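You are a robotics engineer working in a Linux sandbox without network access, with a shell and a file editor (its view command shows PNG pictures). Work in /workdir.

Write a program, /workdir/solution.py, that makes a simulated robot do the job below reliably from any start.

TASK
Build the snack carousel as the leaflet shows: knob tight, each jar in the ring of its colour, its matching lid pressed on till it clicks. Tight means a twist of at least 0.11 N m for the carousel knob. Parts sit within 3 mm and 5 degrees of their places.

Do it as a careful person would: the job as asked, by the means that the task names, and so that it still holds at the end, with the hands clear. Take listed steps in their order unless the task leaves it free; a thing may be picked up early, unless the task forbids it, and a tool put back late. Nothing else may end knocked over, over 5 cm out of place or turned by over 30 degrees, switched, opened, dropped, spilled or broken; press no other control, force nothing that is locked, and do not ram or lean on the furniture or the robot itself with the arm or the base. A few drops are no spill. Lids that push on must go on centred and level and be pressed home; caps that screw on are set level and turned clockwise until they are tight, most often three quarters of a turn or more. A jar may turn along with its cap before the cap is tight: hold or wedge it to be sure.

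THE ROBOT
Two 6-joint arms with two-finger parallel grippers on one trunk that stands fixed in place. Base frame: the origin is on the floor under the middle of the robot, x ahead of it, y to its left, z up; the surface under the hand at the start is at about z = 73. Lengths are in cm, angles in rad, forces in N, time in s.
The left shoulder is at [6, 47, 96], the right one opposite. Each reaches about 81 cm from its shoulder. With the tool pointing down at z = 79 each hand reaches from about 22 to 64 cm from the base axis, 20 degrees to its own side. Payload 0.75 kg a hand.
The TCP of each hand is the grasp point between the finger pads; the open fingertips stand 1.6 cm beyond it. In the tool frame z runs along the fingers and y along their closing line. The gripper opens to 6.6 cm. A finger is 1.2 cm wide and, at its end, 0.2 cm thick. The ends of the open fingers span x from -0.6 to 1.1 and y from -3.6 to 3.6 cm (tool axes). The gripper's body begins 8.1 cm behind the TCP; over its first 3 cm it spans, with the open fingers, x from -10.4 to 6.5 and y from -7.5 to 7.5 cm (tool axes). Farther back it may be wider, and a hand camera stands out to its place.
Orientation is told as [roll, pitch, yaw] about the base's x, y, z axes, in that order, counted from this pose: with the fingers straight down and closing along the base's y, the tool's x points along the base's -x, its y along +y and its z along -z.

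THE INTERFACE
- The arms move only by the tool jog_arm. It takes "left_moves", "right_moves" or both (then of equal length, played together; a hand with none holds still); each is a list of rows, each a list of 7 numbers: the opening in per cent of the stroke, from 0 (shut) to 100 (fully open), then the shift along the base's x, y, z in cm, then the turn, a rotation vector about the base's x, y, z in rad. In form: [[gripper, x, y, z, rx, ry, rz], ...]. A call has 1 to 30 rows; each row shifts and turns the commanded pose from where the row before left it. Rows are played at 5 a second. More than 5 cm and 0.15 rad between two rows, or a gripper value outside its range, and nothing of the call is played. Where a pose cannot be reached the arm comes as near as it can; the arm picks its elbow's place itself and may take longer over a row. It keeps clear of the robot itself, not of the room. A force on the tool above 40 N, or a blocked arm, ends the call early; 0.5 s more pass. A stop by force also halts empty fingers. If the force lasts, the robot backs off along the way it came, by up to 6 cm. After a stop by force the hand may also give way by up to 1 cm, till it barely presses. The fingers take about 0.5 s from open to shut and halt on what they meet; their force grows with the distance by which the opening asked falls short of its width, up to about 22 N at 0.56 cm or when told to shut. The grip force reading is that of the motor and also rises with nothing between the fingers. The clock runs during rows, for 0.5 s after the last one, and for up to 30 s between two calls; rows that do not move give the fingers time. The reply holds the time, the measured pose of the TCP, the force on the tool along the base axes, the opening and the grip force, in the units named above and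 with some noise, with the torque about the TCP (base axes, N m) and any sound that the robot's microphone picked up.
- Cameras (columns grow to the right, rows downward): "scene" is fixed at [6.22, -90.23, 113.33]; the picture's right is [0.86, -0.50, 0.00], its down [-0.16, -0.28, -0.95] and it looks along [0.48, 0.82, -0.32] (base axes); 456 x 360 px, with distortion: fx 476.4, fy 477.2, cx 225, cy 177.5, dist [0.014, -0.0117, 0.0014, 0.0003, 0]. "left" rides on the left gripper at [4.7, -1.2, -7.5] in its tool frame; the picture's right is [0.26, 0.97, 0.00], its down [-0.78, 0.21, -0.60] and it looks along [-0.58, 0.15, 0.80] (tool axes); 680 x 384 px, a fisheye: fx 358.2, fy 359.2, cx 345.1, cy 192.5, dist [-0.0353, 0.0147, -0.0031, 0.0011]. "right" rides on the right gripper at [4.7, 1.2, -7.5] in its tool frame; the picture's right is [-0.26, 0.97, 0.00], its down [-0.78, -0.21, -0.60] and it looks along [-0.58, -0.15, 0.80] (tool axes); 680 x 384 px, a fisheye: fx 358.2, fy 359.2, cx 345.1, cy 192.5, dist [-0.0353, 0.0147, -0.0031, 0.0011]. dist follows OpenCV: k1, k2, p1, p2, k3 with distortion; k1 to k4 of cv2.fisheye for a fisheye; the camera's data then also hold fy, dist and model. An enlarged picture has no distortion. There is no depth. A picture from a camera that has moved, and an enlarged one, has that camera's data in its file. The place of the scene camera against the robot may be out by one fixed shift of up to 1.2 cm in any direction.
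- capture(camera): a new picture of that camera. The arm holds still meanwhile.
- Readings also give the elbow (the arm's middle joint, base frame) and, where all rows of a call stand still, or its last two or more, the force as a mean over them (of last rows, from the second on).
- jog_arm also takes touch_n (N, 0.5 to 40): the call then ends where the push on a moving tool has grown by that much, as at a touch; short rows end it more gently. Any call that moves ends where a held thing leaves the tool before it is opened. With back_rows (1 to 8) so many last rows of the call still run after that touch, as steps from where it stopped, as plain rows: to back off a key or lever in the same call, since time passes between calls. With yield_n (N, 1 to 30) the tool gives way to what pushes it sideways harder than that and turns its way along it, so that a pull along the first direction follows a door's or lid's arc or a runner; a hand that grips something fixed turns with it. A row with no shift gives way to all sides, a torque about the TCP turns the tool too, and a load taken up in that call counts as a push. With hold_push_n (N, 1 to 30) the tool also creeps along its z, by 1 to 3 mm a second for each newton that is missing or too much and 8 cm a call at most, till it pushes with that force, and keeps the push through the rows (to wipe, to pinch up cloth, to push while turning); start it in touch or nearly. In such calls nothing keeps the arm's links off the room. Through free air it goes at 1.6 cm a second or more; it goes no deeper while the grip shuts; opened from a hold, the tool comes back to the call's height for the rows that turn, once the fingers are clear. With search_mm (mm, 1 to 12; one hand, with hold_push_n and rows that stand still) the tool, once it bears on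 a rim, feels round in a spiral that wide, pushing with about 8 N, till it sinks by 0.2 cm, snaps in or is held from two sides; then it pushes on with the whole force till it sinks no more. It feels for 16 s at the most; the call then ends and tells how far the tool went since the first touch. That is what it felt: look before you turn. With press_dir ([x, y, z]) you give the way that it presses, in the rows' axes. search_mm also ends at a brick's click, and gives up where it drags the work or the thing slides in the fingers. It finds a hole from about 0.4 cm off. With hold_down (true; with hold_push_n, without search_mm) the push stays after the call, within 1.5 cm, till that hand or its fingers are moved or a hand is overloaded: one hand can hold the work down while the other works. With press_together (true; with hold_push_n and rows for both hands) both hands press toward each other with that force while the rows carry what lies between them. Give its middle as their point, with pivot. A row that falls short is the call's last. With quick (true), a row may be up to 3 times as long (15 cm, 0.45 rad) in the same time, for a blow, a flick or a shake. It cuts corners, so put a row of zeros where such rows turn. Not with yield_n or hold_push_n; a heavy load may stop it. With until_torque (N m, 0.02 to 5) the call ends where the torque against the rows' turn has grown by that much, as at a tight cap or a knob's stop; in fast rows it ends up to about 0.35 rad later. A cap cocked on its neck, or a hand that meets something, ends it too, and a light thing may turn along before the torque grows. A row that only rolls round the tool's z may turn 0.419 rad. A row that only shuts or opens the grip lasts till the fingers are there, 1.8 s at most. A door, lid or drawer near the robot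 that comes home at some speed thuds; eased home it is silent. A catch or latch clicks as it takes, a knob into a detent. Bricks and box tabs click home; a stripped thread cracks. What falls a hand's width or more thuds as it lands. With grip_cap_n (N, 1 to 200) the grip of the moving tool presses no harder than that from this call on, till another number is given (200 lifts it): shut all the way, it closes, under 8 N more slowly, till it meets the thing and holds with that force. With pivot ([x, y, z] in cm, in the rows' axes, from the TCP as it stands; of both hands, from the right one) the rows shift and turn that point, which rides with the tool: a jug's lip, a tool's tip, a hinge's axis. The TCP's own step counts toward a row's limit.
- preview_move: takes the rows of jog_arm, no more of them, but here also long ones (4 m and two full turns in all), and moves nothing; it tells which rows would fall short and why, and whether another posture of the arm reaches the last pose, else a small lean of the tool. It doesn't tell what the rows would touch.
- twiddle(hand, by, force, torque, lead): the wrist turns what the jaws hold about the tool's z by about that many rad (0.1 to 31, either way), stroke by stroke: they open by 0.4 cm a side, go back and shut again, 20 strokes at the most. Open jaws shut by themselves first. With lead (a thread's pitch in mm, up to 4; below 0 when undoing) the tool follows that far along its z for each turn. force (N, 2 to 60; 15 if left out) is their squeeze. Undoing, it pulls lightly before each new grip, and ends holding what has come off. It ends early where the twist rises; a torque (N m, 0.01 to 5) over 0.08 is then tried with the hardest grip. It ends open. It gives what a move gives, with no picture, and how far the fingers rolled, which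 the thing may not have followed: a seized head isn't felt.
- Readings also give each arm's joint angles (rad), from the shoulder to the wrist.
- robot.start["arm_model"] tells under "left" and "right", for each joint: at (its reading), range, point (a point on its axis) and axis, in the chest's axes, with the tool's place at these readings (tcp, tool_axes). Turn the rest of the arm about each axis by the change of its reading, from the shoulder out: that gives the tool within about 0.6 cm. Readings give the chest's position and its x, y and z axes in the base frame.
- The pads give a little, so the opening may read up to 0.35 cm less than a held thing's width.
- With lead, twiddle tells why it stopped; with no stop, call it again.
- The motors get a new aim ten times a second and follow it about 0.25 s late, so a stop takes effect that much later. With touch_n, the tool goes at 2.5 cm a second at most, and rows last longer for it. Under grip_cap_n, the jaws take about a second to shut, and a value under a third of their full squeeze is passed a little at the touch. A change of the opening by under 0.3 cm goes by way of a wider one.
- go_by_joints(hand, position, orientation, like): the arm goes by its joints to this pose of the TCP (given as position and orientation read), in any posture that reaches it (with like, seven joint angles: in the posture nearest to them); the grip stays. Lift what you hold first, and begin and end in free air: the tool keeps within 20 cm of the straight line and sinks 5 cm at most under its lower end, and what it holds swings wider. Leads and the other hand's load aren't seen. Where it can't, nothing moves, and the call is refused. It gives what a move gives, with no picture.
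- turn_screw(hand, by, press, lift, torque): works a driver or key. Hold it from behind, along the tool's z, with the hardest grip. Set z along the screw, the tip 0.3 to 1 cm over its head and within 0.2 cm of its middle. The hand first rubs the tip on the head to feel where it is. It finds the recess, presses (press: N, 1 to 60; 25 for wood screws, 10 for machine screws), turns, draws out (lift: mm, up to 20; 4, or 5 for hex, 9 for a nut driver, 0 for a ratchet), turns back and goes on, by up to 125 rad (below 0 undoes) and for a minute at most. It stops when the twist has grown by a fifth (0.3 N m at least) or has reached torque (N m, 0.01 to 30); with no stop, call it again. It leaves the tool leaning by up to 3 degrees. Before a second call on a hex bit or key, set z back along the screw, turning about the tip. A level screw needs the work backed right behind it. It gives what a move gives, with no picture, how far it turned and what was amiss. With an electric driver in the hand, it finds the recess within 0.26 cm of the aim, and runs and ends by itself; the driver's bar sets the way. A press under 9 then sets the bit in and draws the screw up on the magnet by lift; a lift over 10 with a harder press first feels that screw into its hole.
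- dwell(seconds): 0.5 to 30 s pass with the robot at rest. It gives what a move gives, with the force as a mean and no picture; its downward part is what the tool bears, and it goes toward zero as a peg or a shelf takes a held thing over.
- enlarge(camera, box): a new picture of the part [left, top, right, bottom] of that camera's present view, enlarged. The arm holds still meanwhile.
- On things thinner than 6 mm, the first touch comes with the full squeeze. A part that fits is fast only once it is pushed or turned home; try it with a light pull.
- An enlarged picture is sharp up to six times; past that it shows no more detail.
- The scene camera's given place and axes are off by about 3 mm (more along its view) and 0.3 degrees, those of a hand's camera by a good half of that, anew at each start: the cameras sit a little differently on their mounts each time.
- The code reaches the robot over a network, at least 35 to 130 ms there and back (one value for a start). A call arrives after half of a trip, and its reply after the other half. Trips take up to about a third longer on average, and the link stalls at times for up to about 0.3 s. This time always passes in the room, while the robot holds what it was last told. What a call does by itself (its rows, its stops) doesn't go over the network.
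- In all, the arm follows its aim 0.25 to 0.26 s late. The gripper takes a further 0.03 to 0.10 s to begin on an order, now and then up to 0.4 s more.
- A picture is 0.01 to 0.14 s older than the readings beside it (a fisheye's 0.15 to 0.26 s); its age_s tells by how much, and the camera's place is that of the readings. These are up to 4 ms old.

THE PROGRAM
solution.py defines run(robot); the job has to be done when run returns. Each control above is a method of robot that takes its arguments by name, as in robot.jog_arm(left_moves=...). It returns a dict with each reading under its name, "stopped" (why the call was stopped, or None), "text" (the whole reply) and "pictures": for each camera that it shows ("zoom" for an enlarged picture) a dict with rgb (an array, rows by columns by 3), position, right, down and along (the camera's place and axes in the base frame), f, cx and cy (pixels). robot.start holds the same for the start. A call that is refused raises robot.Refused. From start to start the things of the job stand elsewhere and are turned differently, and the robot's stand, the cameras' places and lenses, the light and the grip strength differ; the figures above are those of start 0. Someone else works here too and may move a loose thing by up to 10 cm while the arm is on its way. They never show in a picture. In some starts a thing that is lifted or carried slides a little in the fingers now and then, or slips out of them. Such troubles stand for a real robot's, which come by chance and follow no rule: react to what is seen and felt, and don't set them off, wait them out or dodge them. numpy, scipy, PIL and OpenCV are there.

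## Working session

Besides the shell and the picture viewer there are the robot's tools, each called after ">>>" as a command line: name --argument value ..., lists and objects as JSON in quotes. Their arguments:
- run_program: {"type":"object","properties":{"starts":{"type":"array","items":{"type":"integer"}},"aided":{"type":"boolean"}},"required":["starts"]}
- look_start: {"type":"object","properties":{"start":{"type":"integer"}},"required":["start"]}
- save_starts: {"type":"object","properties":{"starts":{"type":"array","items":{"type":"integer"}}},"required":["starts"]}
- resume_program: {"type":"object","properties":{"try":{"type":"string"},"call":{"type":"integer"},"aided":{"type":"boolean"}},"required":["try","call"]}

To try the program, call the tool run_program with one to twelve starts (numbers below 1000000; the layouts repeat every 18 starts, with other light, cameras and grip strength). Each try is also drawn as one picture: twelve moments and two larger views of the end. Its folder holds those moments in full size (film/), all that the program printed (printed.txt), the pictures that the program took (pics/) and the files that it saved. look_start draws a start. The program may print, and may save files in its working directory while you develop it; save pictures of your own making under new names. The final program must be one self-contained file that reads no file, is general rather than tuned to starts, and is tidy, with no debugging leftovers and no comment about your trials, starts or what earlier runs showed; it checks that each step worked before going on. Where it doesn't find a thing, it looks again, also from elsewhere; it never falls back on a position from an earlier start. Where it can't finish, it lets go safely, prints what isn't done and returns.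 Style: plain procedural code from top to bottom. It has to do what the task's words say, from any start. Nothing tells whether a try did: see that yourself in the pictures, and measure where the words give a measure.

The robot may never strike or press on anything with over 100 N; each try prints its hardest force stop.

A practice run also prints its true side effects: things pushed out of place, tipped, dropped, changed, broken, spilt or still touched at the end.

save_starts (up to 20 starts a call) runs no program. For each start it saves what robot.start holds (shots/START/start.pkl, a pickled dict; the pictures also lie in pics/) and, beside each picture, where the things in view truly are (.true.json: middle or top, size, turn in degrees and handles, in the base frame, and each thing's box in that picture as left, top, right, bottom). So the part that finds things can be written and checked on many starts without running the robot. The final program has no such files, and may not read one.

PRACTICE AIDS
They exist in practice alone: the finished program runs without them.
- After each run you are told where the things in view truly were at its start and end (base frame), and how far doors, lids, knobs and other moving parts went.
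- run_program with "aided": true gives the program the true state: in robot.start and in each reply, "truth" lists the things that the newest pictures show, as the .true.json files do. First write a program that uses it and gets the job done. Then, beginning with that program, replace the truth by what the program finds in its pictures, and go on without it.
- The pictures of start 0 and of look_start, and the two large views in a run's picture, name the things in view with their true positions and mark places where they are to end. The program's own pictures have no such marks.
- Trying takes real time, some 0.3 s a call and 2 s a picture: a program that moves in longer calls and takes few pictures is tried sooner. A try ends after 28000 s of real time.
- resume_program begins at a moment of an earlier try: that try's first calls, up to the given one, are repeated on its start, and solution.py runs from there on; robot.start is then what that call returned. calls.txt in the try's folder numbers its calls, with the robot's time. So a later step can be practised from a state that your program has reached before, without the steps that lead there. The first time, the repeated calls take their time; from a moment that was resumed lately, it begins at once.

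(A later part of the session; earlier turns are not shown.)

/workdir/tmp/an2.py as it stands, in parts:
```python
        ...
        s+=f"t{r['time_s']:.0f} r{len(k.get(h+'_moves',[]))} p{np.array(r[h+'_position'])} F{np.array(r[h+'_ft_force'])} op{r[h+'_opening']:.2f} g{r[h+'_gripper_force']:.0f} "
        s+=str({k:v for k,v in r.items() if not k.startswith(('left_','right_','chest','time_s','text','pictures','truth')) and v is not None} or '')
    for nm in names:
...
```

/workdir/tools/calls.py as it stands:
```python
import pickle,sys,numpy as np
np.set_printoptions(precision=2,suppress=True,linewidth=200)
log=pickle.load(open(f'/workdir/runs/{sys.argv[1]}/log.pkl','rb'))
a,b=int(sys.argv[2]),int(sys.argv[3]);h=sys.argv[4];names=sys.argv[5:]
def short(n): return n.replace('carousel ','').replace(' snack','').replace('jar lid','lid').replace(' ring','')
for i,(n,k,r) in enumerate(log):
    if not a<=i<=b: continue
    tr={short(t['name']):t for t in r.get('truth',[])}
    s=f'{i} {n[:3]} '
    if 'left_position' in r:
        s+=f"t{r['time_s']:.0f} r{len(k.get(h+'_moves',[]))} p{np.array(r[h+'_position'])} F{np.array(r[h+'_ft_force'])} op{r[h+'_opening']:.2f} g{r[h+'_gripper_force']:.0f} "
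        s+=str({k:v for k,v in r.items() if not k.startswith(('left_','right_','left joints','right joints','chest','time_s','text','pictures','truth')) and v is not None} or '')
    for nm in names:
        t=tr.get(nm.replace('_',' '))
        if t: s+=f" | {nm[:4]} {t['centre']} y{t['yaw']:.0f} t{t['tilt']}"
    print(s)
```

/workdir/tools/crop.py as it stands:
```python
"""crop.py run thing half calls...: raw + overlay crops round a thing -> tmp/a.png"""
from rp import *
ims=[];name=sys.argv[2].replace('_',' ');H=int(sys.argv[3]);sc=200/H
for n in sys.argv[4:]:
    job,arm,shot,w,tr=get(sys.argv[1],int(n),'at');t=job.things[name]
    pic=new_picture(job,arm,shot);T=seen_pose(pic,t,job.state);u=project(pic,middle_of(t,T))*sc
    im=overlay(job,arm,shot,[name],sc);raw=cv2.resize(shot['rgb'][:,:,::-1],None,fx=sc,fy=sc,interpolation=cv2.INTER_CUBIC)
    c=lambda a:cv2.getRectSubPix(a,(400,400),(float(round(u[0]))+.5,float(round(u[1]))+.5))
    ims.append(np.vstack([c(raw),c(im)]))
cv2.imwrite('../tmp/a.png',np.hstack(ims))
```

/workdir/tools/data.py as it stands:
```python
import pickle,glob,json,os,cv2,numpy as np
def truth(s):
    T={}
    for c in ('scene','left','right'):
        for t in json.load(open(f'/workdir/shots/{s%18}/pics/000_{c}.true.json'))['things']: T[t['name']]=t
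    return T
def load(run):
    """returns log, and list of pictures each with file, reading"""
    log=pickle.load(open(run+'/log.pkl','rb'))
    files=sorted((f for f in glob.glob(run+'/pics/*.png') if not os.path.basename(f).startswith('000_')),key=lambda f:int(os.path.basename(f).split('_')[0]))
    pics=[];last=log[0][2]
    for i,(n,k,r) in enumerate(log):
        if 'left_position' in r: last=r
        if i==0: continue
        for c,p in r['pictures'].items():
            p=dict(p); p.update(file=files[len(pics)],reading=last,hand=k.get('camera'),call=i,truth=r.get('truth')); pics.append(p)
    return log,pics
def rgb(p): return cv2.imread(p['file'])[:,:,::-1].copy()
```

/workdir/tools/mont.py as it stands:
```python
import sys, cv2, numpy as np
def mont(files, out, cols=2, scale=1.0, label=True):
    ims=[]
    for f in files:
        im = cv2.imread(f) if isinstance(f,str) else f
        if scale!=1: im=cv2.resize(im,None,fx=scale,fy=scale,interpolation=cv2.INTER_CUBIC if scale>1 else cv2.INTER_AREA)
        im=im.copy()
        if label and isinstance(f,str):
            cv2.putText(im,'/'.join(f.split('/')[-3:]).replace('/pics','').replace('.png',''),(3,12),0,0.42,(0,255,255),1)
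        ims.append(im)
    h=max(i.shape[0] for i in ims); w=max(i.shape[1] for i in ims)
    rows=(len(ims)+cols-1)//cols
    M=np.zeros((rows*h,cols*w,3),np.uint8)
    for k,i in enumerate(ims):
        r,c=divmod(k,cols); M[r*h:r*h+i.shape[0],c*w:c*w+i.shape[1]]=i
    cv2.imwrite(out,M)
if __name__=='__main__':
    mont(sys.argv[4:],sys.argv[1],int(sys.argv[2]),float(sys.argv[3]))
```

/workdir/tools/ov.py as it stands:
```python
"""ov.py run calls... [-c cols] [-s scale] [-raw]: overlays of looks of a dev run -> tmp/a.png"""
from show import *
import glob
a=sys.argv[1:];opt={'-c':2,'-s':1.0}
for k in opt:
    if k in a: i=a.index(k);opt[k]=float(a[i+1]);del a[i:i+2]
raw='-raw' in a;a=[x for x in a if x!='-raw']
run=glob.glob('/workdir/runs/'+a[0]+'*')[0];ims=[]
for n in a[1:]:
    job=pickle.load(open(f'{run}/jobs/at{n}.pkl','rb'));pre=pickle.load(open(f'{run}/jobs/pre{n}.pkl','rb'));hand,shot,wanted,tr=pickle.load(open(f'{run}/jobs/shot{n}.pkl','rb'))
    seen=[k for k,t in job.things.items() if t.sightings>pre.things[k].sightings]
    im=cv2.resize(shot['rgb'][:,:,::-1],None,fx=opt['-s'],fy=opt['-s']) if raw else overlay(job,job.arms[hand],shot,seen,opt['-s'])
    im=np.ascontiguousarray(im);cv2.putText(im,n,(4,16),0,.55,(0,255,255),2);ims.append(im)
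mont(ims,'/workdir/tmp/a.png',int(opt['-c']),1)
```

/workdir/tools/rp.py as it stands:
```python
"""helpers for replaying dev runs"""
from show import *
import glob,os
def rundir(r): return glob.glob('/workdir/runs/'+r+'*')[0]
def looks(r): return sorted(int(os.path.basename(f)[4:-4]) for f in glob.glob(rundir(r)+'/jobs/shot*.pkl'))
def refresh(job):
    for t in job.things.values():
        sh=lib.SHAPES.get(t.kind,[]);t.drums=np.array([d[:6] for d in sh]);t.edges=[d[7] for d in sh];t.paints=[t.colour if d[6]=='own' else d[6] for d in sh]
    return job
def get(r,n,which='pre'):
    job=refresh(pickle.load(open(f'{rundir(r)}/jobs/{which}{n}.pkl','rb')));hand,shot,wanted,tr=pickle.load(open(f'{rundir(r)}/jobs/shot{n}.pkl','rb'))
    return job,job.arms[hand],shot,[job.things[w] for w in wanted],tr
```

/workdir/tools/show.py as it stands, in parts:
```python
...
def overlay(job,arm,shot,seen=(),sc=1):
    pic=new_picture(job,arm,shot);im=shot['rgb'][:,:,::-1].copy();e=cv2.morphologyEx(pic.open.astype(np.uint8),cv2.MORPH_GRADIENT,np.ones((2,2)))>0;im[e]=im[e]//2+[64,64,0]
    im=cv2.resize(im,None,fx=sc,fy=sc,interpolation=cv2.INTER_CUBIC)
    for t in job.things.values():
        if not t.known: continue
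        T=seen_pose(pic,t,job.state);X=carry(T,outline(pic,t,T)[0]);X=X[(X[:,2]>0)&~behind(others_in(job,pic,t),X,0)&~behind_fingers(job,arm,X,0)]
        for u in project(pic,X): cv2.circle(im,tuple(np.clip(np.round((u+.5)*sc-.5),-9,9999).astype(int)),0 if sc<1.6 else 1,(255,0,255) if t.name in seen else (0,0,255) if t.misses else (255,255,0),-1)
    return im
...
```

>>> run_program --starts '[3,12,2,7]' --aided true

```text
start 3: the program ran to its end; ended at 135 s after 67 calls; force stops 0; side effects: carousel ring is still touched; picture: runs/021_start3/film.png
truly, at the start (base frame, cm): carousel base middle [52.0, 0.0, 81.0], turned -90.0 degrees; bearing ring middle [32.6, 12.7, 74.3], turned 49.0 degrees; carousel turntable middle [53.8, 24.4, 75.8], turned 174.0 degrees; carousel column middle [29.0, 21.4, 76.0], turned 113.0 degrees; red snack jar middle [53.0, -32.1, 77.4], turned 156.0 degrees; yellow snack jar middle [76.2, -33.3, 76.5], turned 154.0 degrees; green snack jar middle [31.7, -11.7, 77.4], turned 141.0 degrees; blue snack jar middle [39.7, -44.3, 76.5], turned 167.0 degrees; purple snack jar middle [62.3, -43.0, 75.7], turned 177.0 degrees; carousel knob middle [34.9, 24.4, 75.5], turned -164.0 degrees; red jar lid middle [35.3, -2.4, 75.2], turned 23.0 degrees; yellow jar lid middle [41.8, -24.9, 75.2], turned -90.0 degrees; green jar lid middle [61.4, -28.6, 75.2], turned 78.0 degrees; blue jar lid middle [31.7, -26.7, 75.2], turned -51.0 degrees; purple jar lid middle [50.3, -21.6, 75.2], turned 127.0 degrees; carousel board middle [48.5, 0.0, 73.4], turned -90.0 degrees
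truly, at the end (base frame, cm): carousel base middle [52.0, 0.0, 81.0], turned -90.0 degrees; bearing ring middle [52.0, -1.7, 88.5], turned 174.0 degrees; carousel turntable middle [53.8, 24.4, 75.8], turned 174.0 degrees; red snack jar middle [53.0, -32.1, 77.4], turned 156.0 degrees; yellow snack jar middle [76.2, -33.3, 76.5], turned 154.0 degrees; green snack jar middle [31.7, -11.7, 77.4], turned 141.0 degrees; blue snack jar middle [39.7, -44.3, 76.5], turned 167.0 degrees; purple snack jar middle [62.3, -43.0, 75.7], turned 177.0 degrees; carousel knob middle [34.9, 24.4, 75.5], turned -164.0 degrees; red jar lid middle [35.3, -2.4, 75.2], turned 23.0 degrees; yellow jar lid middle [41.8, -24.9, 75.2], turned -90.0 degrees; green jar lid middle [61.4, -28.6, 75.2], turned 78.0 degrees; blue jar lid middle [31.7, -26.7, 75.2], turned -51.0 degrees; purple jar lid middle [50.3, -21.6, 75.2], turned 127.0 degrees; carousel board middle [48.5, 0.0, 73.4], turned -90.0 degrees; carousel leaflet middle [81.4, 1.6, 86.3], turned -84.0 degrees
  look 3 r bo | miss []
  look 5 r bo ba tu blli reli blja yeli | miss []
  look 7 r bo ba tu blja puli grli yeja reja | miss []
  look 9 r bo ba tu grli puli reja yeja blja | miss []
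  look 11 r bo ba grli puli reja yeja | miss []
  look 13 r bo reli grli blli reja yeja blja grja | miss []
  look 15 l  | miss []
  look 17 l  | miss []
  look 19 l  | miss []
  look 21 l bo ba tu reli grli puli yeja be kn co | miss []
> advance @21 
> take @21 left bearing [-140.   35.]
  look 23 l bo ba tu reli grli puli yeja be co kn | miss []
  look 25 l bo ba puli be co | miss []
  look 27 l ba be co | miss []
> advance @30 
> bring_over @30 left -40.0
  look 33 l bo ba grli puli reja blja | miss []
  look 34 l bo ba grli puli reja blja | miss []
  look 35 l bo ba grli puli reja blja be | miss []
  look 37 l bo ba grli puli reja blja | miss []
  look 38 l bo ba grli puli reja blja be | miss []
< bring_over misfit [ 0.07 12.69  0.35] lag 0.01  err [-0.03  0.1   0.04] tilt 1
  look 48 l bo ba puli reja | miss []
  look 49 l bo ba puli reja be | miss []
Setback: the bearing caught on its way down.
> recover @49
> view_carousel @49 right
  look 52 r bo ba tu grli yeja co kn | miss []
> advance @52 
> bring_over @52 left -20.0
  look 54 l bo ba tu grli yeja puja | miss []
  look 55 l bo ba tu grli yeja puja | miss []
  look 56 l bo ba tu grli yeja puja be | miss []
  look 58 l ba yeja puja | miss []
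  look 59 l ba yeja puja be | miss []
Setback: left hand out of reach, approached as far as the arm can.
> recover @60
> set_aside @60 left
Setback: left hand out of reach, approached as far as the arm can.
> advance @61 
> bring_over @61 left -90.0
Setback: left hand out of reach, approached as far as the arm can.
> recover @62
> set_aside @62 left
Setback: left hand out of reach, approached as far as the arm can.
> advance @63 
> bring_over @63 left -90.0
Setback: left hand out of reach, approached as far as the arm can.
> recover @64
> set_aside @64 left
Setback: left hand out of reach, approached as far as the arm can.
Giving up: the bearing could not be fitted.
> set_aside @65 left
The left hand could not withdraw: left hand out of reach, approached as far as the arm can.
Not done: bearing, turntable, column, knob, red jar, yellow jar, green jar, blue jar, purple jar, red lid, yellow lid, green lid, blue lid, purple lid.

start 12: the program ran to its end; ended at 1584 s after 863 calls; force stops 0; side effects: none; picture: runs/021_start12/film.png
truly, at the start (base frame, cm): carousel base middle [52.0, 5.0, 81.0], turned -90.0 degrees; bearing ring middle [34.6, 41.9, 74.3], turned 147.0 degrees; carousel turntable middle [53.0, 29.5, 75.8], turned -65.0 degrees; carousel column middle [32.4, 19.7, 76.9], turned 110.0 degrees; red snack jar middle [76.2, -21.6, 76.5], turned -28.0 degrees; yellow snack jar middle [52.3, -11.5, 77.4], turned -106.0 degrees; green snack jar middle [34.6, -13.1, 77.4], turned 119.0 degrees; blue snack jar middle [52.3, -20.2, 77.4], turned -78.0 degrees; purple snack jar middle [64.0, -32.7, 77.4], turned -167.0 degrees; carousel knob middle [31.9, 34.4, 75.5], turned -25.0 degrees; red jar lid middle [31.0, 4.2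, 75.2], turned -79.0 degrees; yellow jar lid middle [50.1, -40.7, 74.3], turned -177.0 degrees; green jar lid middle [37.4, -26.2, 75.2], turned 115.0 degrees; blue jar lid middle [55.0, -32.2, 75.2], turned -18.0 degrees; purple jar lid middle [43.7, -11.5, 75.2], turned -90.0 degrees; carousel board middle [48.5, 5.0, 73.4], turned -90.0 degrees
truly, at the end (base frame, cm): carousel base middle [52.1, 5.0, 81.0], turned -90.0 degrees; carousel turntable middle [52.1, 5.0, 78.6], turned -151.0 degrees; carousel column middle [52.1, 5.0, 83.6], turned 25.0 degrees; red snack jar middle [48.6, 11.1, 80.5], turned -36.0 degrees; yellow snack jar middle [45.2, 3.7, 80.7], turned 157.0 degrees; green snack jar middle [51.3, -2.0, 80.9], turned 116.0 degrees; blue snack jar middle [58.5, 2.2, 80.8], turned 6.0 degrees; purple snack jar middle [56.8, 10.2, 80.6], turned 67.0 degrees; carousel knob middle [52.1, 5.0, 88.4], turned 104.0 degrees; red jar lid middle [48.6, 11.2, 84.4], turned 138.0 degrees; yellow jar lid middle [45.2, 3.8, 84.6], turned -111.0 degrees; green jar lid middle [51.3, -1.8, 84.7], turned 61.0 degrees; blue jar lid middle [58.5, 2.3, 84.7], turned 138.0 degrees; purple jar lid middle [56.7, 10.3, 84.4], turned 60.0 degrees
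 r bo reli grli puli co kn | miss []
  look 724 r bo tu reli grli puli co kn | miss []
< bring_over misfit [0.07 1.5  0.28] lag -0.01 snap err [0.25 0.29 0.09] tilt 1
  look 756 r bo tu reli grli blli puli reja co | miss []
Setback: the green lid caught on its way down.
> recover @756
> set_aside @756 right
  look 758 r grli | miss []
> view_carousel @764 right
  look 767 r bo tu reli blli puli yeja blja puja co kn | miss []
  look 769 r bo ba tu grli blli grja blja co yeli | miss []
> advance @769 
> turn_turntable @769 right 86.0
  look 771 r bo yeli | miss []
Setback: the carousel is not where it was.
> recover @771
> view_carousel @771 right
  look 774 r bo tu reli yeli blli puli grja blja co | miss []
  look 776 r bo ba tu reli grli blli puli blja puja kn | miss []
> advance @776 
> turn_turntable @776 right 120.0
  look 778 r bo yeli grja | miss []
> view_carousel @780 right
  look 783 r bo tu reli yeli blli reja yeja grja blja puja co kn | miss []
  look 785 r bo tu yeja | miss []
> view_carousel @787 right
  look 790 r bo tu reli blli yeja grja blja puja co kn | miss []
> take @790 right yellow lid [-10.  25.]
  look 792 r bo tu yeli | miss []
  look 794 r bo yeli | miss []
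> advance @801 
> bring_over @801 right 50.0
  look 803 r bo tu yeli blli puli grja blja | miss []
  look 805 r bo tu yeli blli puli grja blja | miss []
< bring_over misfit [0.18 1.28 0.46] lag 0.01  err [0.12 0.19 0.08] tilt 2
  look 814 r bo tu yeli puli grja blja | miss []
< ease_down misfit [0.07 0.12 0.13] lag -0.03  err [ 0.01  0.19 -0.  ] tilt 2
< press_on misfit [ 0.15 -0.11  0.67] lag -0.25 snap err [ 0.07  0.22 -0.03] tilt 2
  look 823 r bo tu reli yeli blli puli grja blja puja co | miss []
< check_seated misfit [ 0.05 -0.02  0.53] lag -0.11 snap err [0.05 0.2  0.02] tilt 2
> advance @823 
> take @823 right green lid [100.  25.]
  look 825 r bo grli | miss []
  look 827 r bo grli | miss []
> advance @834 
> bring_over @834 right 50.0
  look 836 r bo tu reli yeli grli blli reja | miss []
  look 838 r bo tu reli yeli grli blli | miss []
< bring_over misfit [0.14 1.31 0.23] lag -0.04 snap err [-0.07  0.17  0.19] tilt 4
  look 850 r bo tu yeli grli blli | miss []
< ease_down misfit [0.23 0.3  0.65] lag 0.15  err [0.01 0.08 0.15] tilt 4
< press_on misfit [ 0.37 -0.15  0.45] lag -0.28 snap err [0.01 0.07 0.01] tilt 3
  look 862 r bo tu reli yeli grli blli co | miss []
< check_seated misfit [ 0.03 -0.03  0.25] lag -0.06 snap err [0.01 0.1  0.01] tilt 2
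The carousel is built.

start 2: the program ran to its end; ended at 99 s after 48 calls; force stops 0; side effects: carousel ring is still touched; picture: runs/021_start2/film.png
truly, at the start (base frame, cm): carousel base middle [42.0, 5.0, 81.0], turned -90.0 degrees; bearing ring middle [22.8, 27.3, 74.3], turned -67.0 degrees; carousel turntable middle [43.0, 29.5, 75.8], turned -65.0 degrees; carousel column middle [26.1, 14.4, 76.9], turned 32.0 degrees; red snack jar middle [51.9, -19.4, 77.4], turned 164.0 degrees; yellow snack jar middle [42.0, -13.6, 77.4], turned -112.0 degrees; green snack jar middle [51.0, -11.5, 77.4], turned -92.0 degrees; blue snack jar middle [53.4, -29.2, 77.4], turned -7.0 degrees; purple snack jar middle [35.4, -31.9, 77.4], turned 98.0 degrees; carousel knob middle [25.6, 34.1, 75.5], turned 73.0 degrees; red jar lid middle [33.9, -11.9, 75.2], turned 94.0 degrees; yellow jar lid middle [37.5, -22.2, 75.2], turned -19.0 degrees; green jar lid middle [25.8, -31.8, 75.2], turned 53.0 degrees; blue jar lid middle [22.6, -22.4, 75.2], turned 68.0 degrees; purple jar lid middle [25.2, 4.6, 75.2], turned -107.0 degrees; carousel board middle [38.5, 5.0, 73.4], turned -90.0 degrees
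truly, at the end (base frame, cm): carousel base middle [42.0, 5.0, 81.0], turned -90.0 degrees; bearing ring middle [42.3, 6.8, 93.0], turned 63.0 degrees; carousel turntable middle [43.0, 29.5, 75.8], turned -65.0 degrees; carousel column middle [26.1, 14.4, 76.9], turned 32.0 degrees; red snack jar middle [51.9, -19.4, 77.4], turned 164.0 degrees; yellow snack jar middle [42.0, -13.6, 77.4], turned -112.0 degrees; green snack jar middle [51.0, -11.5, 77.4], turned -92.0 degrees; blue snack jar middle [53.4, -29.2, 77.4], turned -7.0 degrees; purple snack jar middle [35.4, -31.9, 77.4], turned 98.0 degrees; carousel knob middle [25.6, 34.1, 75.5], turned 73.0 degrees; red jar lid middle [33.9, -11.9, 75.2], turned 94.0 degrees; yellow jar lid middle [37.5, -22.2, 75.2], turned -19.0 degrees; green jar lid middle [25.8, -31.8, 75.2], turned 53.0 degrees; blue jar lid middle [22.6, -22.4, 75.2], turned 68.0 degrees; purple jar lid middle [25.2, 4.6, 75.2], turned -107.0 degrees; carousel board middle [38.5, 5.0, 73.4], turned -90.0 degrees
  look 3 r bo | miss []
  look 5 r bo ba puli grli reli yeli puja grja yeja be | miss []
  look 7 r bo grja blja reja | miss []
  look 9 r bo ba reja grja blja | miss []
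  look 11 r ba reja yeja grja blja | miss []
  look 13 r reli grli blja | miss []
  look 15 l bo | miss []
  look 17 l bo reli puli be tu kn | miss []
  look 19 l bo ba tu grja tu | miss []
  look 21 l bo ba tu puli reja yeja grja kn co | miss []
> advance @21 
> take @21 left bearing [-150.   25.]
  look 23 l ba reli be | miss []
  look 25 l be | miss []
> advance @32 
> bring_over @32 left -20.0
  look 35 l bo ba tu reja grja blja | miss []
  look 36 l bo ba tu reja grja blja | miss []
  look 37 l bo ba tu reja grja blja | miss []
Setback: the bearing is not where it should be.
> recover @37
> view_carousel @37 right
  look 40 r bo ba tu reja grja co | miss []
> advance @40 
> bring_over @40 left -20.0
Setback: left hand out of reach, approached as far as the arm can.
> recover @41
> set_aside @41 left
Setback: left hand out of reach, approached as far as the arm can.
> advance @42 
> bring_over @42 left -20.0
Setback: left hand out of reach, approached as far as the arm can.
> recover @43
> set_aside @43 left
Setback: left hand out of reach, approached as far as the arm can.
> advance @44 
> bring_over @44 left -20.0
Setback: left hand out of reach, approached as far as the arm can.
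> recover @45
> set_aside @45 left
Setback: left hand out of reach, approached as far as the arm can.
Giving up: the bearing could not be fitted.
> set_aside @46 left
The left hand could not withdraw: left hand out of reach, approached as far as the arm can.
Not done: bearing, turntable, column, knob, red jar, yellow jar, green jar, blue jar, purple jar, red lid, yellow lid, green lid, blue lid, purple lid.

start 7: the program ran to its end; ended at 1142 s after 643 calls; force stops 0; side effects: none; picture: runs/021_start7/film.png
truly, at the start (base frame, cm): carousel base middle [47.0, 0.0, 81.0], turned -90.0 degrees; bearing ring middle [26.6, 16.8, 74.3], turned 15.0 degrees; carousel turntable middle [46.7, 34.5, 75.8], turned 97.0 degrees; carousel column middle [28.9, -4.1, 76.9], turned 136.0 degrees; red snack jar middle [61.7, -45.7, 76.5], turned 149.0 degrees; yellow snack jar middle [46.8, -40.8, 76.9], turned 174.0 degrees; green snack jar middle [56.0, -16.5, 77.4], turned -92.0 degrees; blue snack jar middle [68.7, -31.4, 76.5], turned 179.0 degrees; purple snack jar middle [56.0, -33.8, 77.4], turned -64.0 degrees; carousel knob middle [27.5, 37.3, 75.5], turned -93.0 degrees; red jar lid middle [44.8, -25.4, 75.2], turned 127.0 degrees; yellow jar lid middle [30.6, 3.0, 75.2], turned -96.0 degrees; green jar lid middle [30.2, -38.7, 75.1], turned 63.0 degrees; blue jar lid middle [28.5, -29.3, 75.2], turned -161.0 degrees; purple jar lid middle [26.1, -17.0, 75.2], turned -90.0 degrees; carousel board middle [43.5, 0.0, 73.4], turned -90.0 degrees
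truly, at the end (base frame, cm): carousel base middle [47.1, 0.0, 81.0], turned -90.0 degrees; carousel turntable middle [47.0, 0.0, 78.6], turned 107.0 degrees; carousel column middle [47.1, 0.1, 83.6], turned -141.0 degrees; red snack jar middle [53.7, 2.1, 80.6], turned -24.0 degrees; yellow snack jar middle [47.3, 7.1, 80.5], turned 110.0 degrees; green snack jar middle [40.5, 2.4, 80.6], turned -80.0 degrees; blue snack jar middle [42.8, -5.4, 80.8], turned 167.0 degrees; purple snack jar middle [51.0, -5.6, 80.9], turned 54.0 degrees; carousel knob middle [47.1, 0.0, 88.4], turned 28.0 degrees; red jar lid middle [53.7, 2.2, 84.5], turned -14.0 degrees; yellow jar lid middle [47.3, 7.2, 84.3], turned 152.0 degrees; green jar lid middle [40.5, 2.5, 84.5], turned 120.0 degrees; blue jar lid middle [42.8, -5.3, 84.7], turned 139.0 degrees; purple jar lid middle [51.0, -5.5, 84.7], turned -17.0 degrees
uja co kn | miss []
> take @539 right red lid [30. 10.]
  look 541 r bo ba tu reli | miss []
  look 543 r bo reli | miss []
> advance @547 
> bring_over @547 right 60.0
  look 549 r bo tu reli yeli grli reja yeja grja | miss []
  look 551 r bo tu reli yeli grli yeja grja | miss []
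< bring_over misfit [0.02 1.35 0.24] lag 0.02 snap err [-0.22 -0.08  0.04] tilt 2
  look 557 r bo tu reli yeli reja yeja | miss []
< ease_down misfit [0.13 0.61 2.4 ] lag 0.30  err [-0.14  0.01  0.05] tilt 4
< press_on misfit [ 0.32 -0.24  3.51] lag -0.55 snap err [-0.24 -0.16 -0.1 ] tilt 2
  look 568 r bo tu reli yeli grli grja blja puja | miss []
< check_seated misfit [ 0.03 -0.02  0.2 ] lag 0.02 snap err [-0.14  0.03  0.08] tilt 2
> advance @568 
> take @568 right purple lid [160.  30.]
  look 570 r bo tu puli | miss []
  look 572 r bo puli | miss []
> advance @575 
> bring_over @575 right 50.0
  look 578 r bo tu grli puli grja blja co kn | miss []
  look 580 r bo tu grli puli grja blja co kn | miss []
< bring_over misfit [0.06 1.34 0.03] lag 0.04 snap err [-0.16 -0.06  0.11] tilt 2
  look 588 r bo tu grli puli grja blja co kn | miss []
< ease_down misfit [0.13 0.04 0.11] lag -0.13  err [-0.05  0.07  0.08] tilt 2
< press_on misfit [ 0.05 -0.14  0.29] lag -0.31 snap err [-0.23  0.01  0.  ] tilt 2
  look 597 r bo tu yeli grli puli grja blja co kn | miss []
< check_seated misfit [ 0.02 -0.01  0.13] lag -0.03 snap err [-0.1  -0.03  0.1 ] tilt 2
> advance @597 
> turn_turntable @597 right -178.0
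  look 599 r bo tu yeja | miss []
> view_carousel @603 right
  look 606 r bo tu reli yeli grli puli reja grja blja co kn | miss []
  look 608 r bo tu grja | miss []
> view_carousel @611 right
  look 614 r bo tu reli yeli grli puli reja grja blja puja co kn | miss []
> take @614 right blue lid [110.   5.]
  look 616 r bo blli | miss []
  look 618 r bo blli | miss []
> advance @621 
> bring_over @621 right 50.0
  look 623 r bo tu reli grli blli reja grja kn | miss []
  look 625 r bo tu reli grli blli reja grja co kn | miss []
< bring_over misfit [0.06 1.27 0.03] lag -0.01 snap err [-0.15 -0.09  0.02] tilt 2
  look 632 r bo tu reli blli reja grja co kn | miss []
< ease_down misfit [0.17 0.11 1.23] lag -0.06  err [-0.06 -0.05  0.04] tilt 3
< press_on misfit [ 0.41 -0.32  2.15] lag -0.49 snap err [-0.15 -0.15 -0.08] tilt 2
  look 642 r bo tu reli grli blli reja grja puja co kn | miss []
< check_seated misfit [ 0.01 -0.03  0.3 ] lag 0.04 snap err [ 0.02 -0.02  0.05] tilt 2
The carousel is built.
```

```bash
cd /workdir
sed -i "s/('left_','right_','chest'/('left_','right_','left joints','right joints','chest'/" tools/calls.py; python3 tools/calls.py 021_start2 26 44 left bearing | cut -c1-260; echo; python3 tools/calls.py 021_start3 28 62 left bearing | cut -c1-200; cd tools; python3 crop.py 021_start3 bearing 130 33 38 49 59; cp ../tmp/a.png ../tmp/b.png;  python3 crop.py 021_start2 bearing 130 25 35 37
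```

```text
26 jog t56 r6 p[23.36 27.12 75.86] F[3.6 1.  5.7] op6.20 g0  | bear [22.8, 27.3, 74.3] y-67 t0
27 jog t57 r3 p[23.36 27.12 75.86] F[3.7 0.5 5.6] op6.19 g0  | bear [22.8, 27.3, 74.3] y-67 t0
28 jog t58 r3 p[23.36 27.12 75.86] F[ 3.5 -0.1  5.7] op6.19 g0  | bear [22.8, 27.3, 74.3] y-67 t0
29 jog t59 r3 p[23.36 27.13 75.86] F[ 4.  -0.3  3.3] op6.19 g0  | bear [22.8, 27.3, 74.3] y-67 t0
30 jog t60 r3 p[23.36 27.14 75.87] F[ 7.1 -1.1  4.2] op6.19 g0  | bear [22.8, 27.3, 74.3] y-67 t0
31 jog t62 r2 p[23.25 27.19 75.84] F[6.6 0.2 3.9] op4.64 g33  | bear [22.8, 27.3, 74.4] y-67 t0
32 jog t63 r5 p[22.96 27.12 78.34] F[ 2.3 -1.6 -4.9] op4.64 g32  | bear [22.6, 27.2, 76.8] y-68 t0
33 jog t70 r30 p[39.73  9.77 91.84] F[-5.7  6.7 -0.7] op4.64 g32  | bear [39.9, 9.9, 90.4] y40 t12
34 jog t72 r8 p[41.71  5.05 91.5 ] F[ 1.1 -0.4  1.7] op4.64 g32  | bear [42.0, 4.8, 90.0] y62 t0
35 cap  | bear [42.0, 4.8, 90.0] y62 t0
36 cap  | bear [42.0, 4.8, 90.0] y62 t0
37 cap  | bear [42.0, 4.9, 90.0] y62 t0
38 jog t80 r23 p[ 24.86  43.38 101.87] F[ 4.5 -2.8  0.7] op4.64 g31  | bear [24.4, 43.8, 100.6] y78 t30
39 jog t84 r0 p[ 24.81  43.4  101.82] F[ 4.  -1.6  2.1] op4.64 g32  | bear [24.3, 43.9, 100.5] y78 t30
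40 cap  | bear [24.3, 43.9, 100.5] y78 t30
41 jog t90 r23 p[41.91  7.17 94.44] F[-4.7  7.3 -0.6] op4.64 g32 {'left hand out of reach, approached as far as the arm can': 'row 20 (row 20: the arm would meet the other arm; short by 1.7 cm and 0.017 rad)'} | bear [42.3, 7.0, 93.0] y63 t2
42 jog t90 r25 p[41.96  7.   94.48] F[-2.6  3.5  0.5] op4.64 g32 {'left hand out of reach, approached as far as the arm can': 'row 1 (row 1: the arm would meet the other arm; short by 0.8 cm and 0.035 rad)'} | bear [42.3, 6.9, 93.0] y63 t1
43 jog t91 r5 p[41.96  6.98 94.48] F[-3.1  3.8 -0.2] op4.64 g32 {'left hand out of reach, approached as far as the arm can': 'row 1 (row 1: the arm would meet the other arm; short by 1.1 cm and 0.0 rad)'} | bear [42.3, 6.9, 93.0] y63 t1
44 jog t92 r25 p[41.96  6.98 94.47] F[-3.4  3.  -0.6] op4.64 g32 {'left hand out of reach, approached as far as the arm can': 'row 1 (row 1: the arm would meet the other arm; short by 1.1 cm and 0.035 rad)'} | bear [42.3, 6.8, 93.0] y63 t1

28 jog t63 r6 p[32.82 13.37 76.37] F[1.3 0.6 3.4] op6.19 g0  | bear [32.6, 12.7, 74.3] y49 t0
29 jog t65 r2 p[32.8  13.35 76.36] F[ 2.2 -0.6  3.9] op4.64 g32  | bear [32.5, 12.7, 74.4] y49 t0
30 jog t67 r5 p[32.76 13.3  78.82] F[ 5.1 -3.3 -6. ] op4.64 g32  | bear [32.5, 12.6, 76.9] y49 t0
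31 jog t73 r30 p[52.28  0.89 93.58] F[ 1.8 -1.3  1.8] op4.64 g32  | bear [51.8, -0.2, 92.8] y149 t1
32 jog t74 r3 p[52.25  0.94 90.92] F[ 2.4 -0.7  3.2] op4.64 g32  | bear [51.8, -0.1, 90.1] y149 t1
33 cap  | bear [51.8, -0.1, 90.1] y149 t1
34 cap  | bear [51.8, -0.1, 90.1] y149 t1
35 cap  | bear [51.7, -0.1, 90.0] y149 t1
36 jog t80 r4 p[52.52  1.   89.94] F[ 1.1 -2.3  3. ] op4.64 g32  | bear [52.0, -0.1, 89.1] y149 t1
37 cap  | bear [52.0, -0.1, 89.1] y149 t1
38 cap  | bear [52.0, 0.0, 89.1] y149 t1
39 jog t84 r3 p[52.55  1.   89.69] F[ 1.3 -1.7  3.2] op4.64 g32  | bear [52.1, -0.1, 88.9] y149 t1
40 jog t85 r4 p[52.59  0.98 89.21] F[-2.1  1.7  1.6] op4.64 g32  | bear [52.1, -0.1, 88.4] y149 t1
41 jog t86 r4 p[52.63  1.02 88.94] F[ 0.7 -1.6  3.1] op4.64 g32  | bear [52.2, 0.0, 88.1] y149 t1
42 jog t88 r4 p[52.58  1.1  88.43] F[ 0.8 -1.1  1.9] op4.64 g32  | bear [52.1, 0.0, 87.6] y149 t1
43 jog t89 r4 p[52.59  1.07 88.05] F[ 0.2 -0.9  3. ] op4.64 g31  | bear [52.1, 0.0, 87.2] y149 t1
44 jog t91 r4 p[52.64  1.07 87.84] F[-0.5 -1.   4.5] op4.64 g32  | bear [52.1, 0.0, 87.0] y149 t1
45 jog t92 r4 p[52.56  1.07 87.32] F[ 1.6 -2.   2.6] op4.61 g31  | bear [52.1, 0.0, 86.6] y151 t9
46 jog t94 r4 p[52.54  1.06 86.98] F[ 1.  -1.7  5. ] op4.61 g32  | bear [52.0, 0.0, 86.2] y151 t9
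47 jog t95 r3 p[52.52  1.04 86.91] F[ 0.3 -0.9  4.7] op4.61 g31  | bear [52.0, 0.0, 86.1] y151 t9
48 cap  | bear [52.0, 0.0, 86.1] y151 t9
49 cap  | bear [52.0, 0.0, 86.1] y151 t9
50 jog t104 r30 p[ 23.71  45.18 102.12] F[ 4.9 -1.8  1.9] op4.61 g31  | bear [23.0, 45.0, 100.9] y-169 t48
51 jog t108 r0 p[ 23.64  45.18 102.09] F[ 4.2 -0.4  1.7] op4.61 g31  | bear [22.9, 45.0, 100.9] y-169 t48
52 cap  | bear [22.9, 45.0, 100.9] y-169 t48
53 jog t116 r29 p[53.36  2.05 91.02] F[2.2 1.8 2.4] op4.61 g32  | bear [52.7, 0.7, 90.1] y173 t1
54 cap  | bear [52.7, 0.7, 90.1] y173 t1
55 cap  | bear [52.6, 0.6, 89.9] y173 t1
56 cap  | bear [52.5, 0.6, 89.9] y173 t1
57 jog t122 r11 p[53.7   0.65 89.74] F[3.7 2.1 8. ] op4.57 g30  | bear [53.0, -0.8, 88.6] y175 t5
58 cap  | bear [53.0, -0.8, 88.6] y175 t5
59 cap  | bear [52.9, -0.8, 88.6] y175 t5
60 jog t125 r5 p[53.68  0.62 89.73] F[4.7 2.4 7.9] op4.57 g30 {'left hand out of reach, approached as far as the arm can': 'row 1 (row 1: the arm would meet the other arm; short by 0.7 cm and 0.017 ra
61 jog t126 r20 p[53.67  0.61 89.72] F[3.9 3.2 8.2] op4.57 g30 {'left hand out of reach, approached as far as the arm can': 'row 1 (row 1: the arm would meet the other arm; short by 2.0 cm and 0.017 r
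62 jog t127 r30 p[53.66  0.6  89.72] F[4.2 2.3 9.3] op4.57 g30 {'left hand out of reach, approached as far as the arm can': 'row 1 (row 1: the arm would meet the other arm; short by 2.0 cm and 0.017 r
```

View /workdir/tmp/b.png

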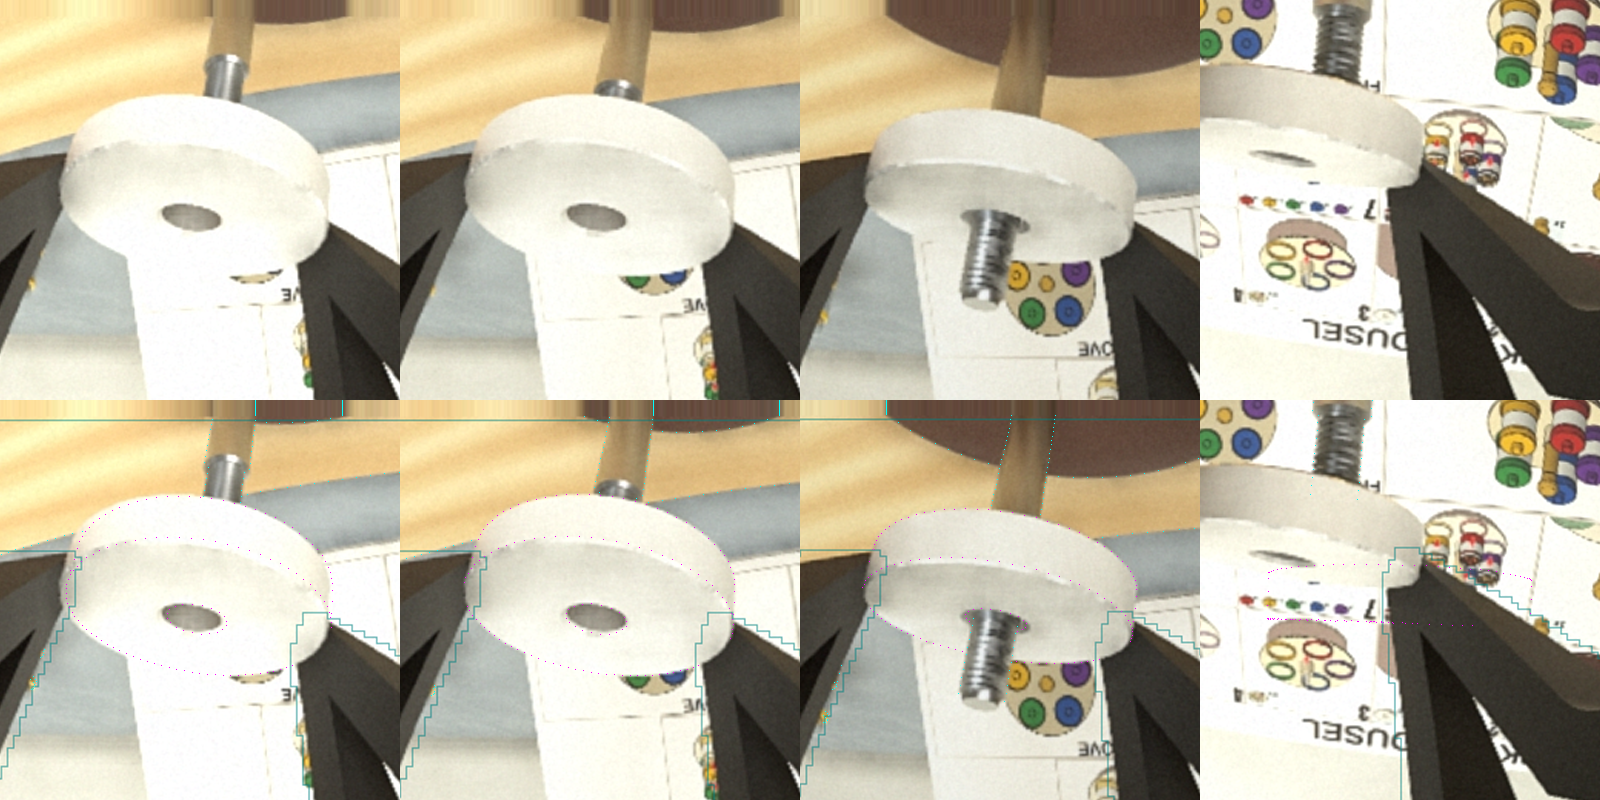

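View /workdir/tmp/a.png

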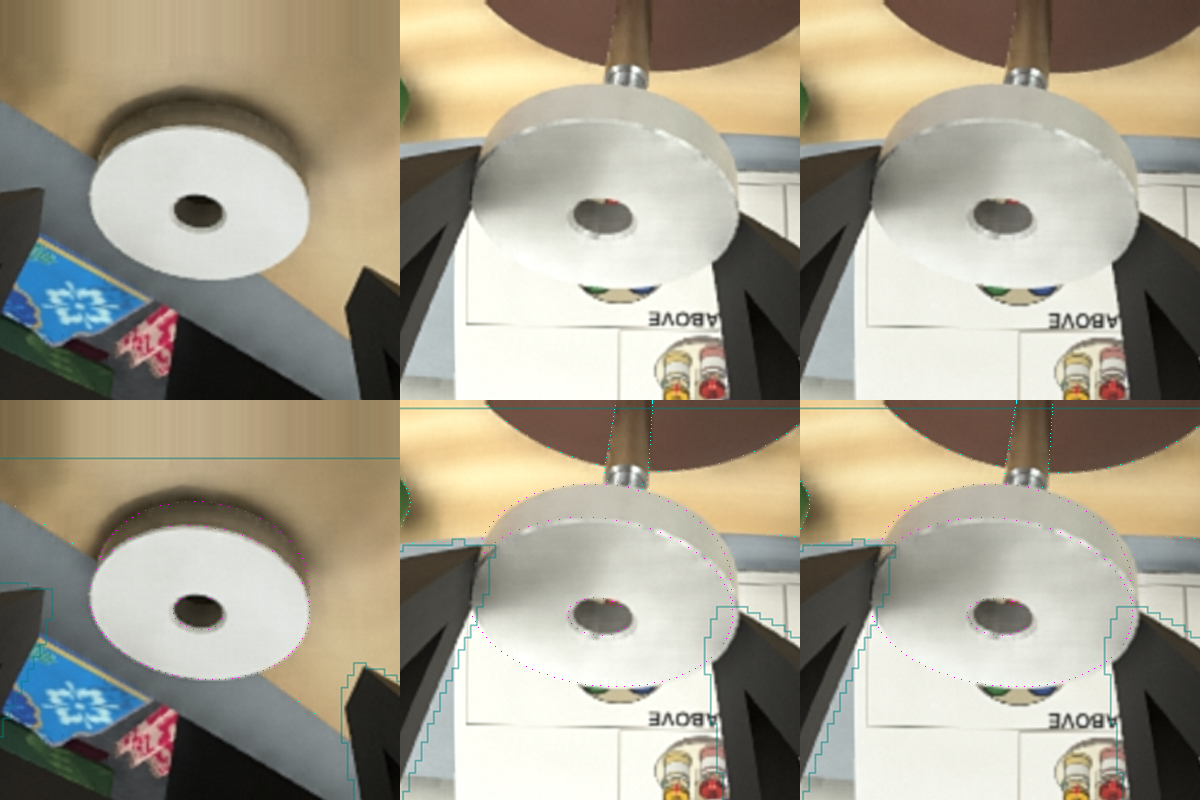

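```bash
cd /workdir; for s in 12 7; do grep -E "^(Setback|< bring_over|> take|> tighten|> set_aside|> turn)" runs/021_start$s/printed.txt | cut -c1-110 | sed 's/< bring_over misfit/   /; s/lag.*err/err/'; echo; done
```

```text
> take @21 left bearing [-80.  25.]
    [ 0.07 12.68  0.24] err [ 0.04 -0.02  0.03] tilt 1
> take @51 left turntable [-50.  25.]
    [ 0.06 11.7   0.11] err [-0.17  0.1  -0.05] tilt 0
> take @86 left column [-100.   25.]
    [0.23 7.51 0.66] err [ 0.01 -0.    0.09] tilt 0
> take @119 left knob [-120.   25.]
    [0.08 1.77 0.13] err [-0.01  0.04  0.07] tilt 0
> tighten @140 left knob
> take @295 right yellow jar [70. 30.]
Setback: the carousel is not where it was.
Setback: the right arm does not reach there.
> set_aside @316 right
> turn_turntable @329 right 51.0
> take @336 right purple jar [30. 25.]
    [0.12 1.36 0.28] err [0.13 0.2  0.15] tilt 1
> turn_turntable @359 right 107.0
> take @373 right blue jar [50. 20.]
Setback: the blue jar is not where it should be.
> take @377 right blue jar [80. 20.]
    [0.07 1.27 0.28] err [0.08 0.19 0.09] tilt 2
> turn_turntable @397 right 73.0
> take @404 right green jar [90. 15.]
    [0.05 1.4  0.12] err [0.13 0.16 0.15] tilt 2
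> turn_turntable @426 right 110.0
> take @440 right yellow jar [30. 25.]
    [0.14 1.25 0.28] err [0.08 0.25 0.18] tilt 1
> take @463 right red jar [20. 50.]
> set_aside @473 right
> take @482 right red jar [70. 25.]
    [0.05 1.34 0.13] err [0.14 0.17 0.18] tilt 2
> take @502 right red lid [120.  25.]
    [0.06 1.21 0.28] err [ 0.16  0.19 -0.03] tilt 2
> take @535 right yellow lid [70. 25.]
    [0.24 1.67 0.66] err [-0.16  0.23  0.53] tilt 7
Setback: the yellow lid caught on its way down.
    [0.15 1.54 0.44] err [-0.14  0.13  0.45] tilt 6
Setback: the yellow lid caught on its way down.
> set_aside @593 right
> turn_turntable @607 right 98.0
> take @621 right purple lid [80. 20.]
    [0.18 1.19 0.32] err [0.18 0.17 0.2 ] tilt 2
> take @655 right blue lid [90. 35.]
    [0.04 1.33 0.23] err [0.08 0.23 0.03] tilt 1
> turn_turntable @693 right 146.0
Setback: the carousel is not where it was.
> take @707 right green lid [130.  35.]
    [0.07 1.5  0.28] err [0.25 0.29 0.09] tilt 1
Setback: the green lid caught on its way down.
> set_aside @756 right
> turn_turntable @769 right 86.0
Setback: the carousel is not where it was.
> turn_turntable @776 right 120.0
> take @790 right yellow lid [-10.  25.]
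    [0.18 1.28 0.46] err [0.12 0.19 0.08] tilt 2
> take @823 right green lid [100.  25.]
    [0.14 1.31 0.23] err [-0.07  0.17  0.19] tilt 4

> take @21 left bearing [-120.   25.]
    [ 0.05 12.63  0.13] err [0.05 0.03 0.08] tilt 0
> take @51 left turntable [30. 25.]
    [ 0.17 11.68  0.41] err [-0.08 -0.    0.13] tilt 0
> take @84 left column [-80.  25.]
    [0.18 7.9  0.12] err [0.11 0.02 0.08] tilt 1
> take @114 left knob [-120.   25.]
    [0.26 1.67 0.25] err [0.04 0.16 0.07] tilt 0
> tighten @137 left knob
> take @298 right purple jar [20.  5.]
    [0.05 1.3  0.12] err [-0.21 -0.08  0.1 ] tilt 2
> take @334 right red jar [ 0. 20.]
    [0.22 1.74 0.33] err [-0.14 -0.28  0.04] tilt 2
> turn_turntable @358 right 120.0
> take @368 right green jar [30. 10.]
Setback: the green jar slipped out of the fingers.
> take @382 right blue jar [30. 25.]
    [0.06 1.33 0.28] err [-0.13 -0.13  0.18] tilt 2
> turn_turntable @404 right 72.0
> take @413 right yellow jar [10. 10.]
    [0.05 1.27 0.07] err [-0.18 -0.08  0.16] tilt 2
> take @433 right green jar [-30.  40.]
    [0.1  1.27 0.31] err [-0.26 -0.19 -0.04] tilt 1
> take @464 right yellow lid [60. 10.]
    [0.08 1.29 0.14] err [-0.17 -0.14  0.  ] tilt 2
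> take @497 right green lid [-110.   10.]
    [0.06 1.31 0.22] err [-0.1  -0.02  0.08] tilt 2
> turn_turntable @530 right 74.0
> take @539 right red lid [30. 10.]
    [0.02 1.35 0.24] err [-0.22 -0.08  0.04] tilt 2
> take @568 right purple lid [160.  30.]
    [0.06 1.34 0.03] err [-0.16 -0.06  0.11] tilt 2
> turn_turntable @597 right -178.0
> take @614 right blue lid [110.   5.]
    [0.06 1.27 0.03] err [-0.15 -0.09  0.02] tilt 2
```

```bash
cd /workdir; awk '/take @295/,/set_aside @316/' runs/021_start12/printed.txt | cut -c1-100;  awk '/take @373/,/take @377/' runs/021_start12/printed.txt | cut -c1-100; awk '/take @535/,/set_aside @593/' runs/021_start12/printed.txt | cut -c1-100; awk '/turn_turntable @693/,/set_aside @756/' runs/021_start12/printed.txt | cut -c1-100;  python3 tools/calls.py 021_start7 373 382 right green_jar | cut -c1-220
```

```text
> take @295 right yellow jar [70. 30.]
  look 298 r bo ba reli yeja co | miss []
  look 300 r bo tu yeja co kn | miss []
> advance @303 
> bring_over @303 right 50.0
  look 305 r bo yeja | miss []
  look 307 r bo yeja | miss []
Setback: the carousel is not where it was.
> recover @307
> view_carousel @307 left
  look 312 l bo tu reja grja puja co kn | miss []
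> advance @312 
> bring_over @312 right 50.0
  look 315 r bo tu | miss []
  look 316 r bo tu yeja | miss []
Setback: the right arm does not reach there.
> recover @316
> set_aside @316 right
> take @373 right blue jar [50. 20.]
  look 375 r bo tu blli puli yeja | miss ['blue jar']
Setback: the blue jar is not where it should be.
> recover @375
> advance @375 
  look 377 r bo reli blli puli reja yeja grja puja blja | miss []
> take @377 right blue jar [80. 20.]
> take @535 right yellow lid [70. 25.]
  look 537 r bo yeli grli blli | miss []
  look 539 r bo yeli grli blli | miss []
> advance @546 
> bring_over @546 right 50.0
  look 548 r bo tu reli puja | miss []
  look 549 r bo tu reli yeli puja co | miss []
  look 551 r bo tu reli yeli puja co | miss []
< bring_over misfit [0.24 1.67 0.66] lag -0.01 snap err [-0.16  0.23  0.53] tilt 7
  look 571 r bo reli yeli | miss []
Setback: the yellow lid caught on its way down.
> recover @571
> view_carousel @571 left
  look 574 l bo tu reli grli puli reja yeja grja blja puja co kn | miss []
> advance @574 
> bring_over @574 right 50.0
  look 576 r bo tu reli yeli puja co | miss []
  look 578 r bo tu reli yeli puja co | miss []
< bring_over misfit [0.15 1.54 0.44] lag -0.00  err [-0.14  0.13  0.45] tilt 6
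  look 593 r bo reli yeli | miss []
Setback: the yellow lid caught on its way down.
> recover @593
> set_aside @593 right
> turn_turntable @693 right 146.0
  look 695 r bo blja puja | miss []
> view_carousel @697 right
  look 700 r bo tu reli blli puli yeja blja puja co kn | miss []
  look 702 r bo | miss []
Setback: the carousel is not where it was.
> recover @702
> view_carousel @702 right
  look 705 r bo tu reli yeli blli puli reja grja blja co kn | miss []
  look 707 r bo yeli grli | miss []
> advance @707 
> take @707 right green lid [130.  35.]
  look 709 r bo yeli grli | miss []
  look 711 r grli yeli | miss []
  look 713 r yeli grli | miss []
> advance @720 
> bring_over @720 right 60.0
  look 722 r bo reli grli puli co kn | miss []
  look 724 r bo tu reli grli puli co kn | miss []
< bring_over misfit [0.07 1.5  0.28] lag -0.01 snap err [0.25 0.29 0.09] tilt 1
  look 756 r bo tu reli grli blli puli reja co | miss []
Setback: the green lid caught on its way down.
> recover @756
> set_aside @756 right
373 jog t690 r7 p[ 56.44 -16.25  79.03] F[-10.6  -6.6   1.4] op6.59 g0  | gree [56.0, -16.5, 77.4] y-92 t0
374 jog t691 r2 p[ 56.5  -16.23  79.03] F[-7.3 -4.5  2.3] op5.28 g26  | gree [56.1, -16.5, 77.4] y-92 t0
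375 jog t693 r5 p[ 56.32 -16.32  81.42] F[ 1.6  0.7 -5.7] op5.28 g27  | gree [55.9, -16.6, 79.8] y-92 t0
376 jog t695 r24 p[ 53.59 -12.49  92.4 ] F[2.8 0.8 1.7] op0.00 g20 {'stopped': 'stopped in row 9 (right hand): the held thing left the tool; the commanded pose is now the measured one', 'stopped in row 9 (right hand)': '
377 jog t696 r2 p[ 53.97 -13.04  92.25] F[1.9 1.9 2.5] op1.01 g0  | gree [58.4, -21.9, 76.6] y-154 t90
378 jog t698 r8 p[39.54 -6.92 90.9 ] F[ 7.5  8.6 -1.2] op1.01 g0  | gree [58.4, -21.9, 76.6] y-154 t90
379 jog t700 r2 p[39.45 -7.06 90.92] F[ 3.4  2.8 -1.4] op6.57 g0  | gree [58.4, -21.9, 76.6] y-154 t90
380 cap  | gree [58.4, -21.9, 76.6] y-154 t90
381 jog t704 r10 p[ 51.2  -24.58  87.17] F[ 8.4  3.8 -1.8] op6.57 g0  | gree [58.4, -21.9, 76.6] y-154 t90
382 cap  | gree [58.4, -21.9, 76.6] y-154 t90
```

```bash
cd /workdir/tools; sed -i 's/0 if sc<1.6 else 1/0 if sc<1.1 else 1/' show.py; python3 ov.py 021_start12 305 315 375 539 551 571 -c 2 -s 1.15
```

```text
(no output)
```

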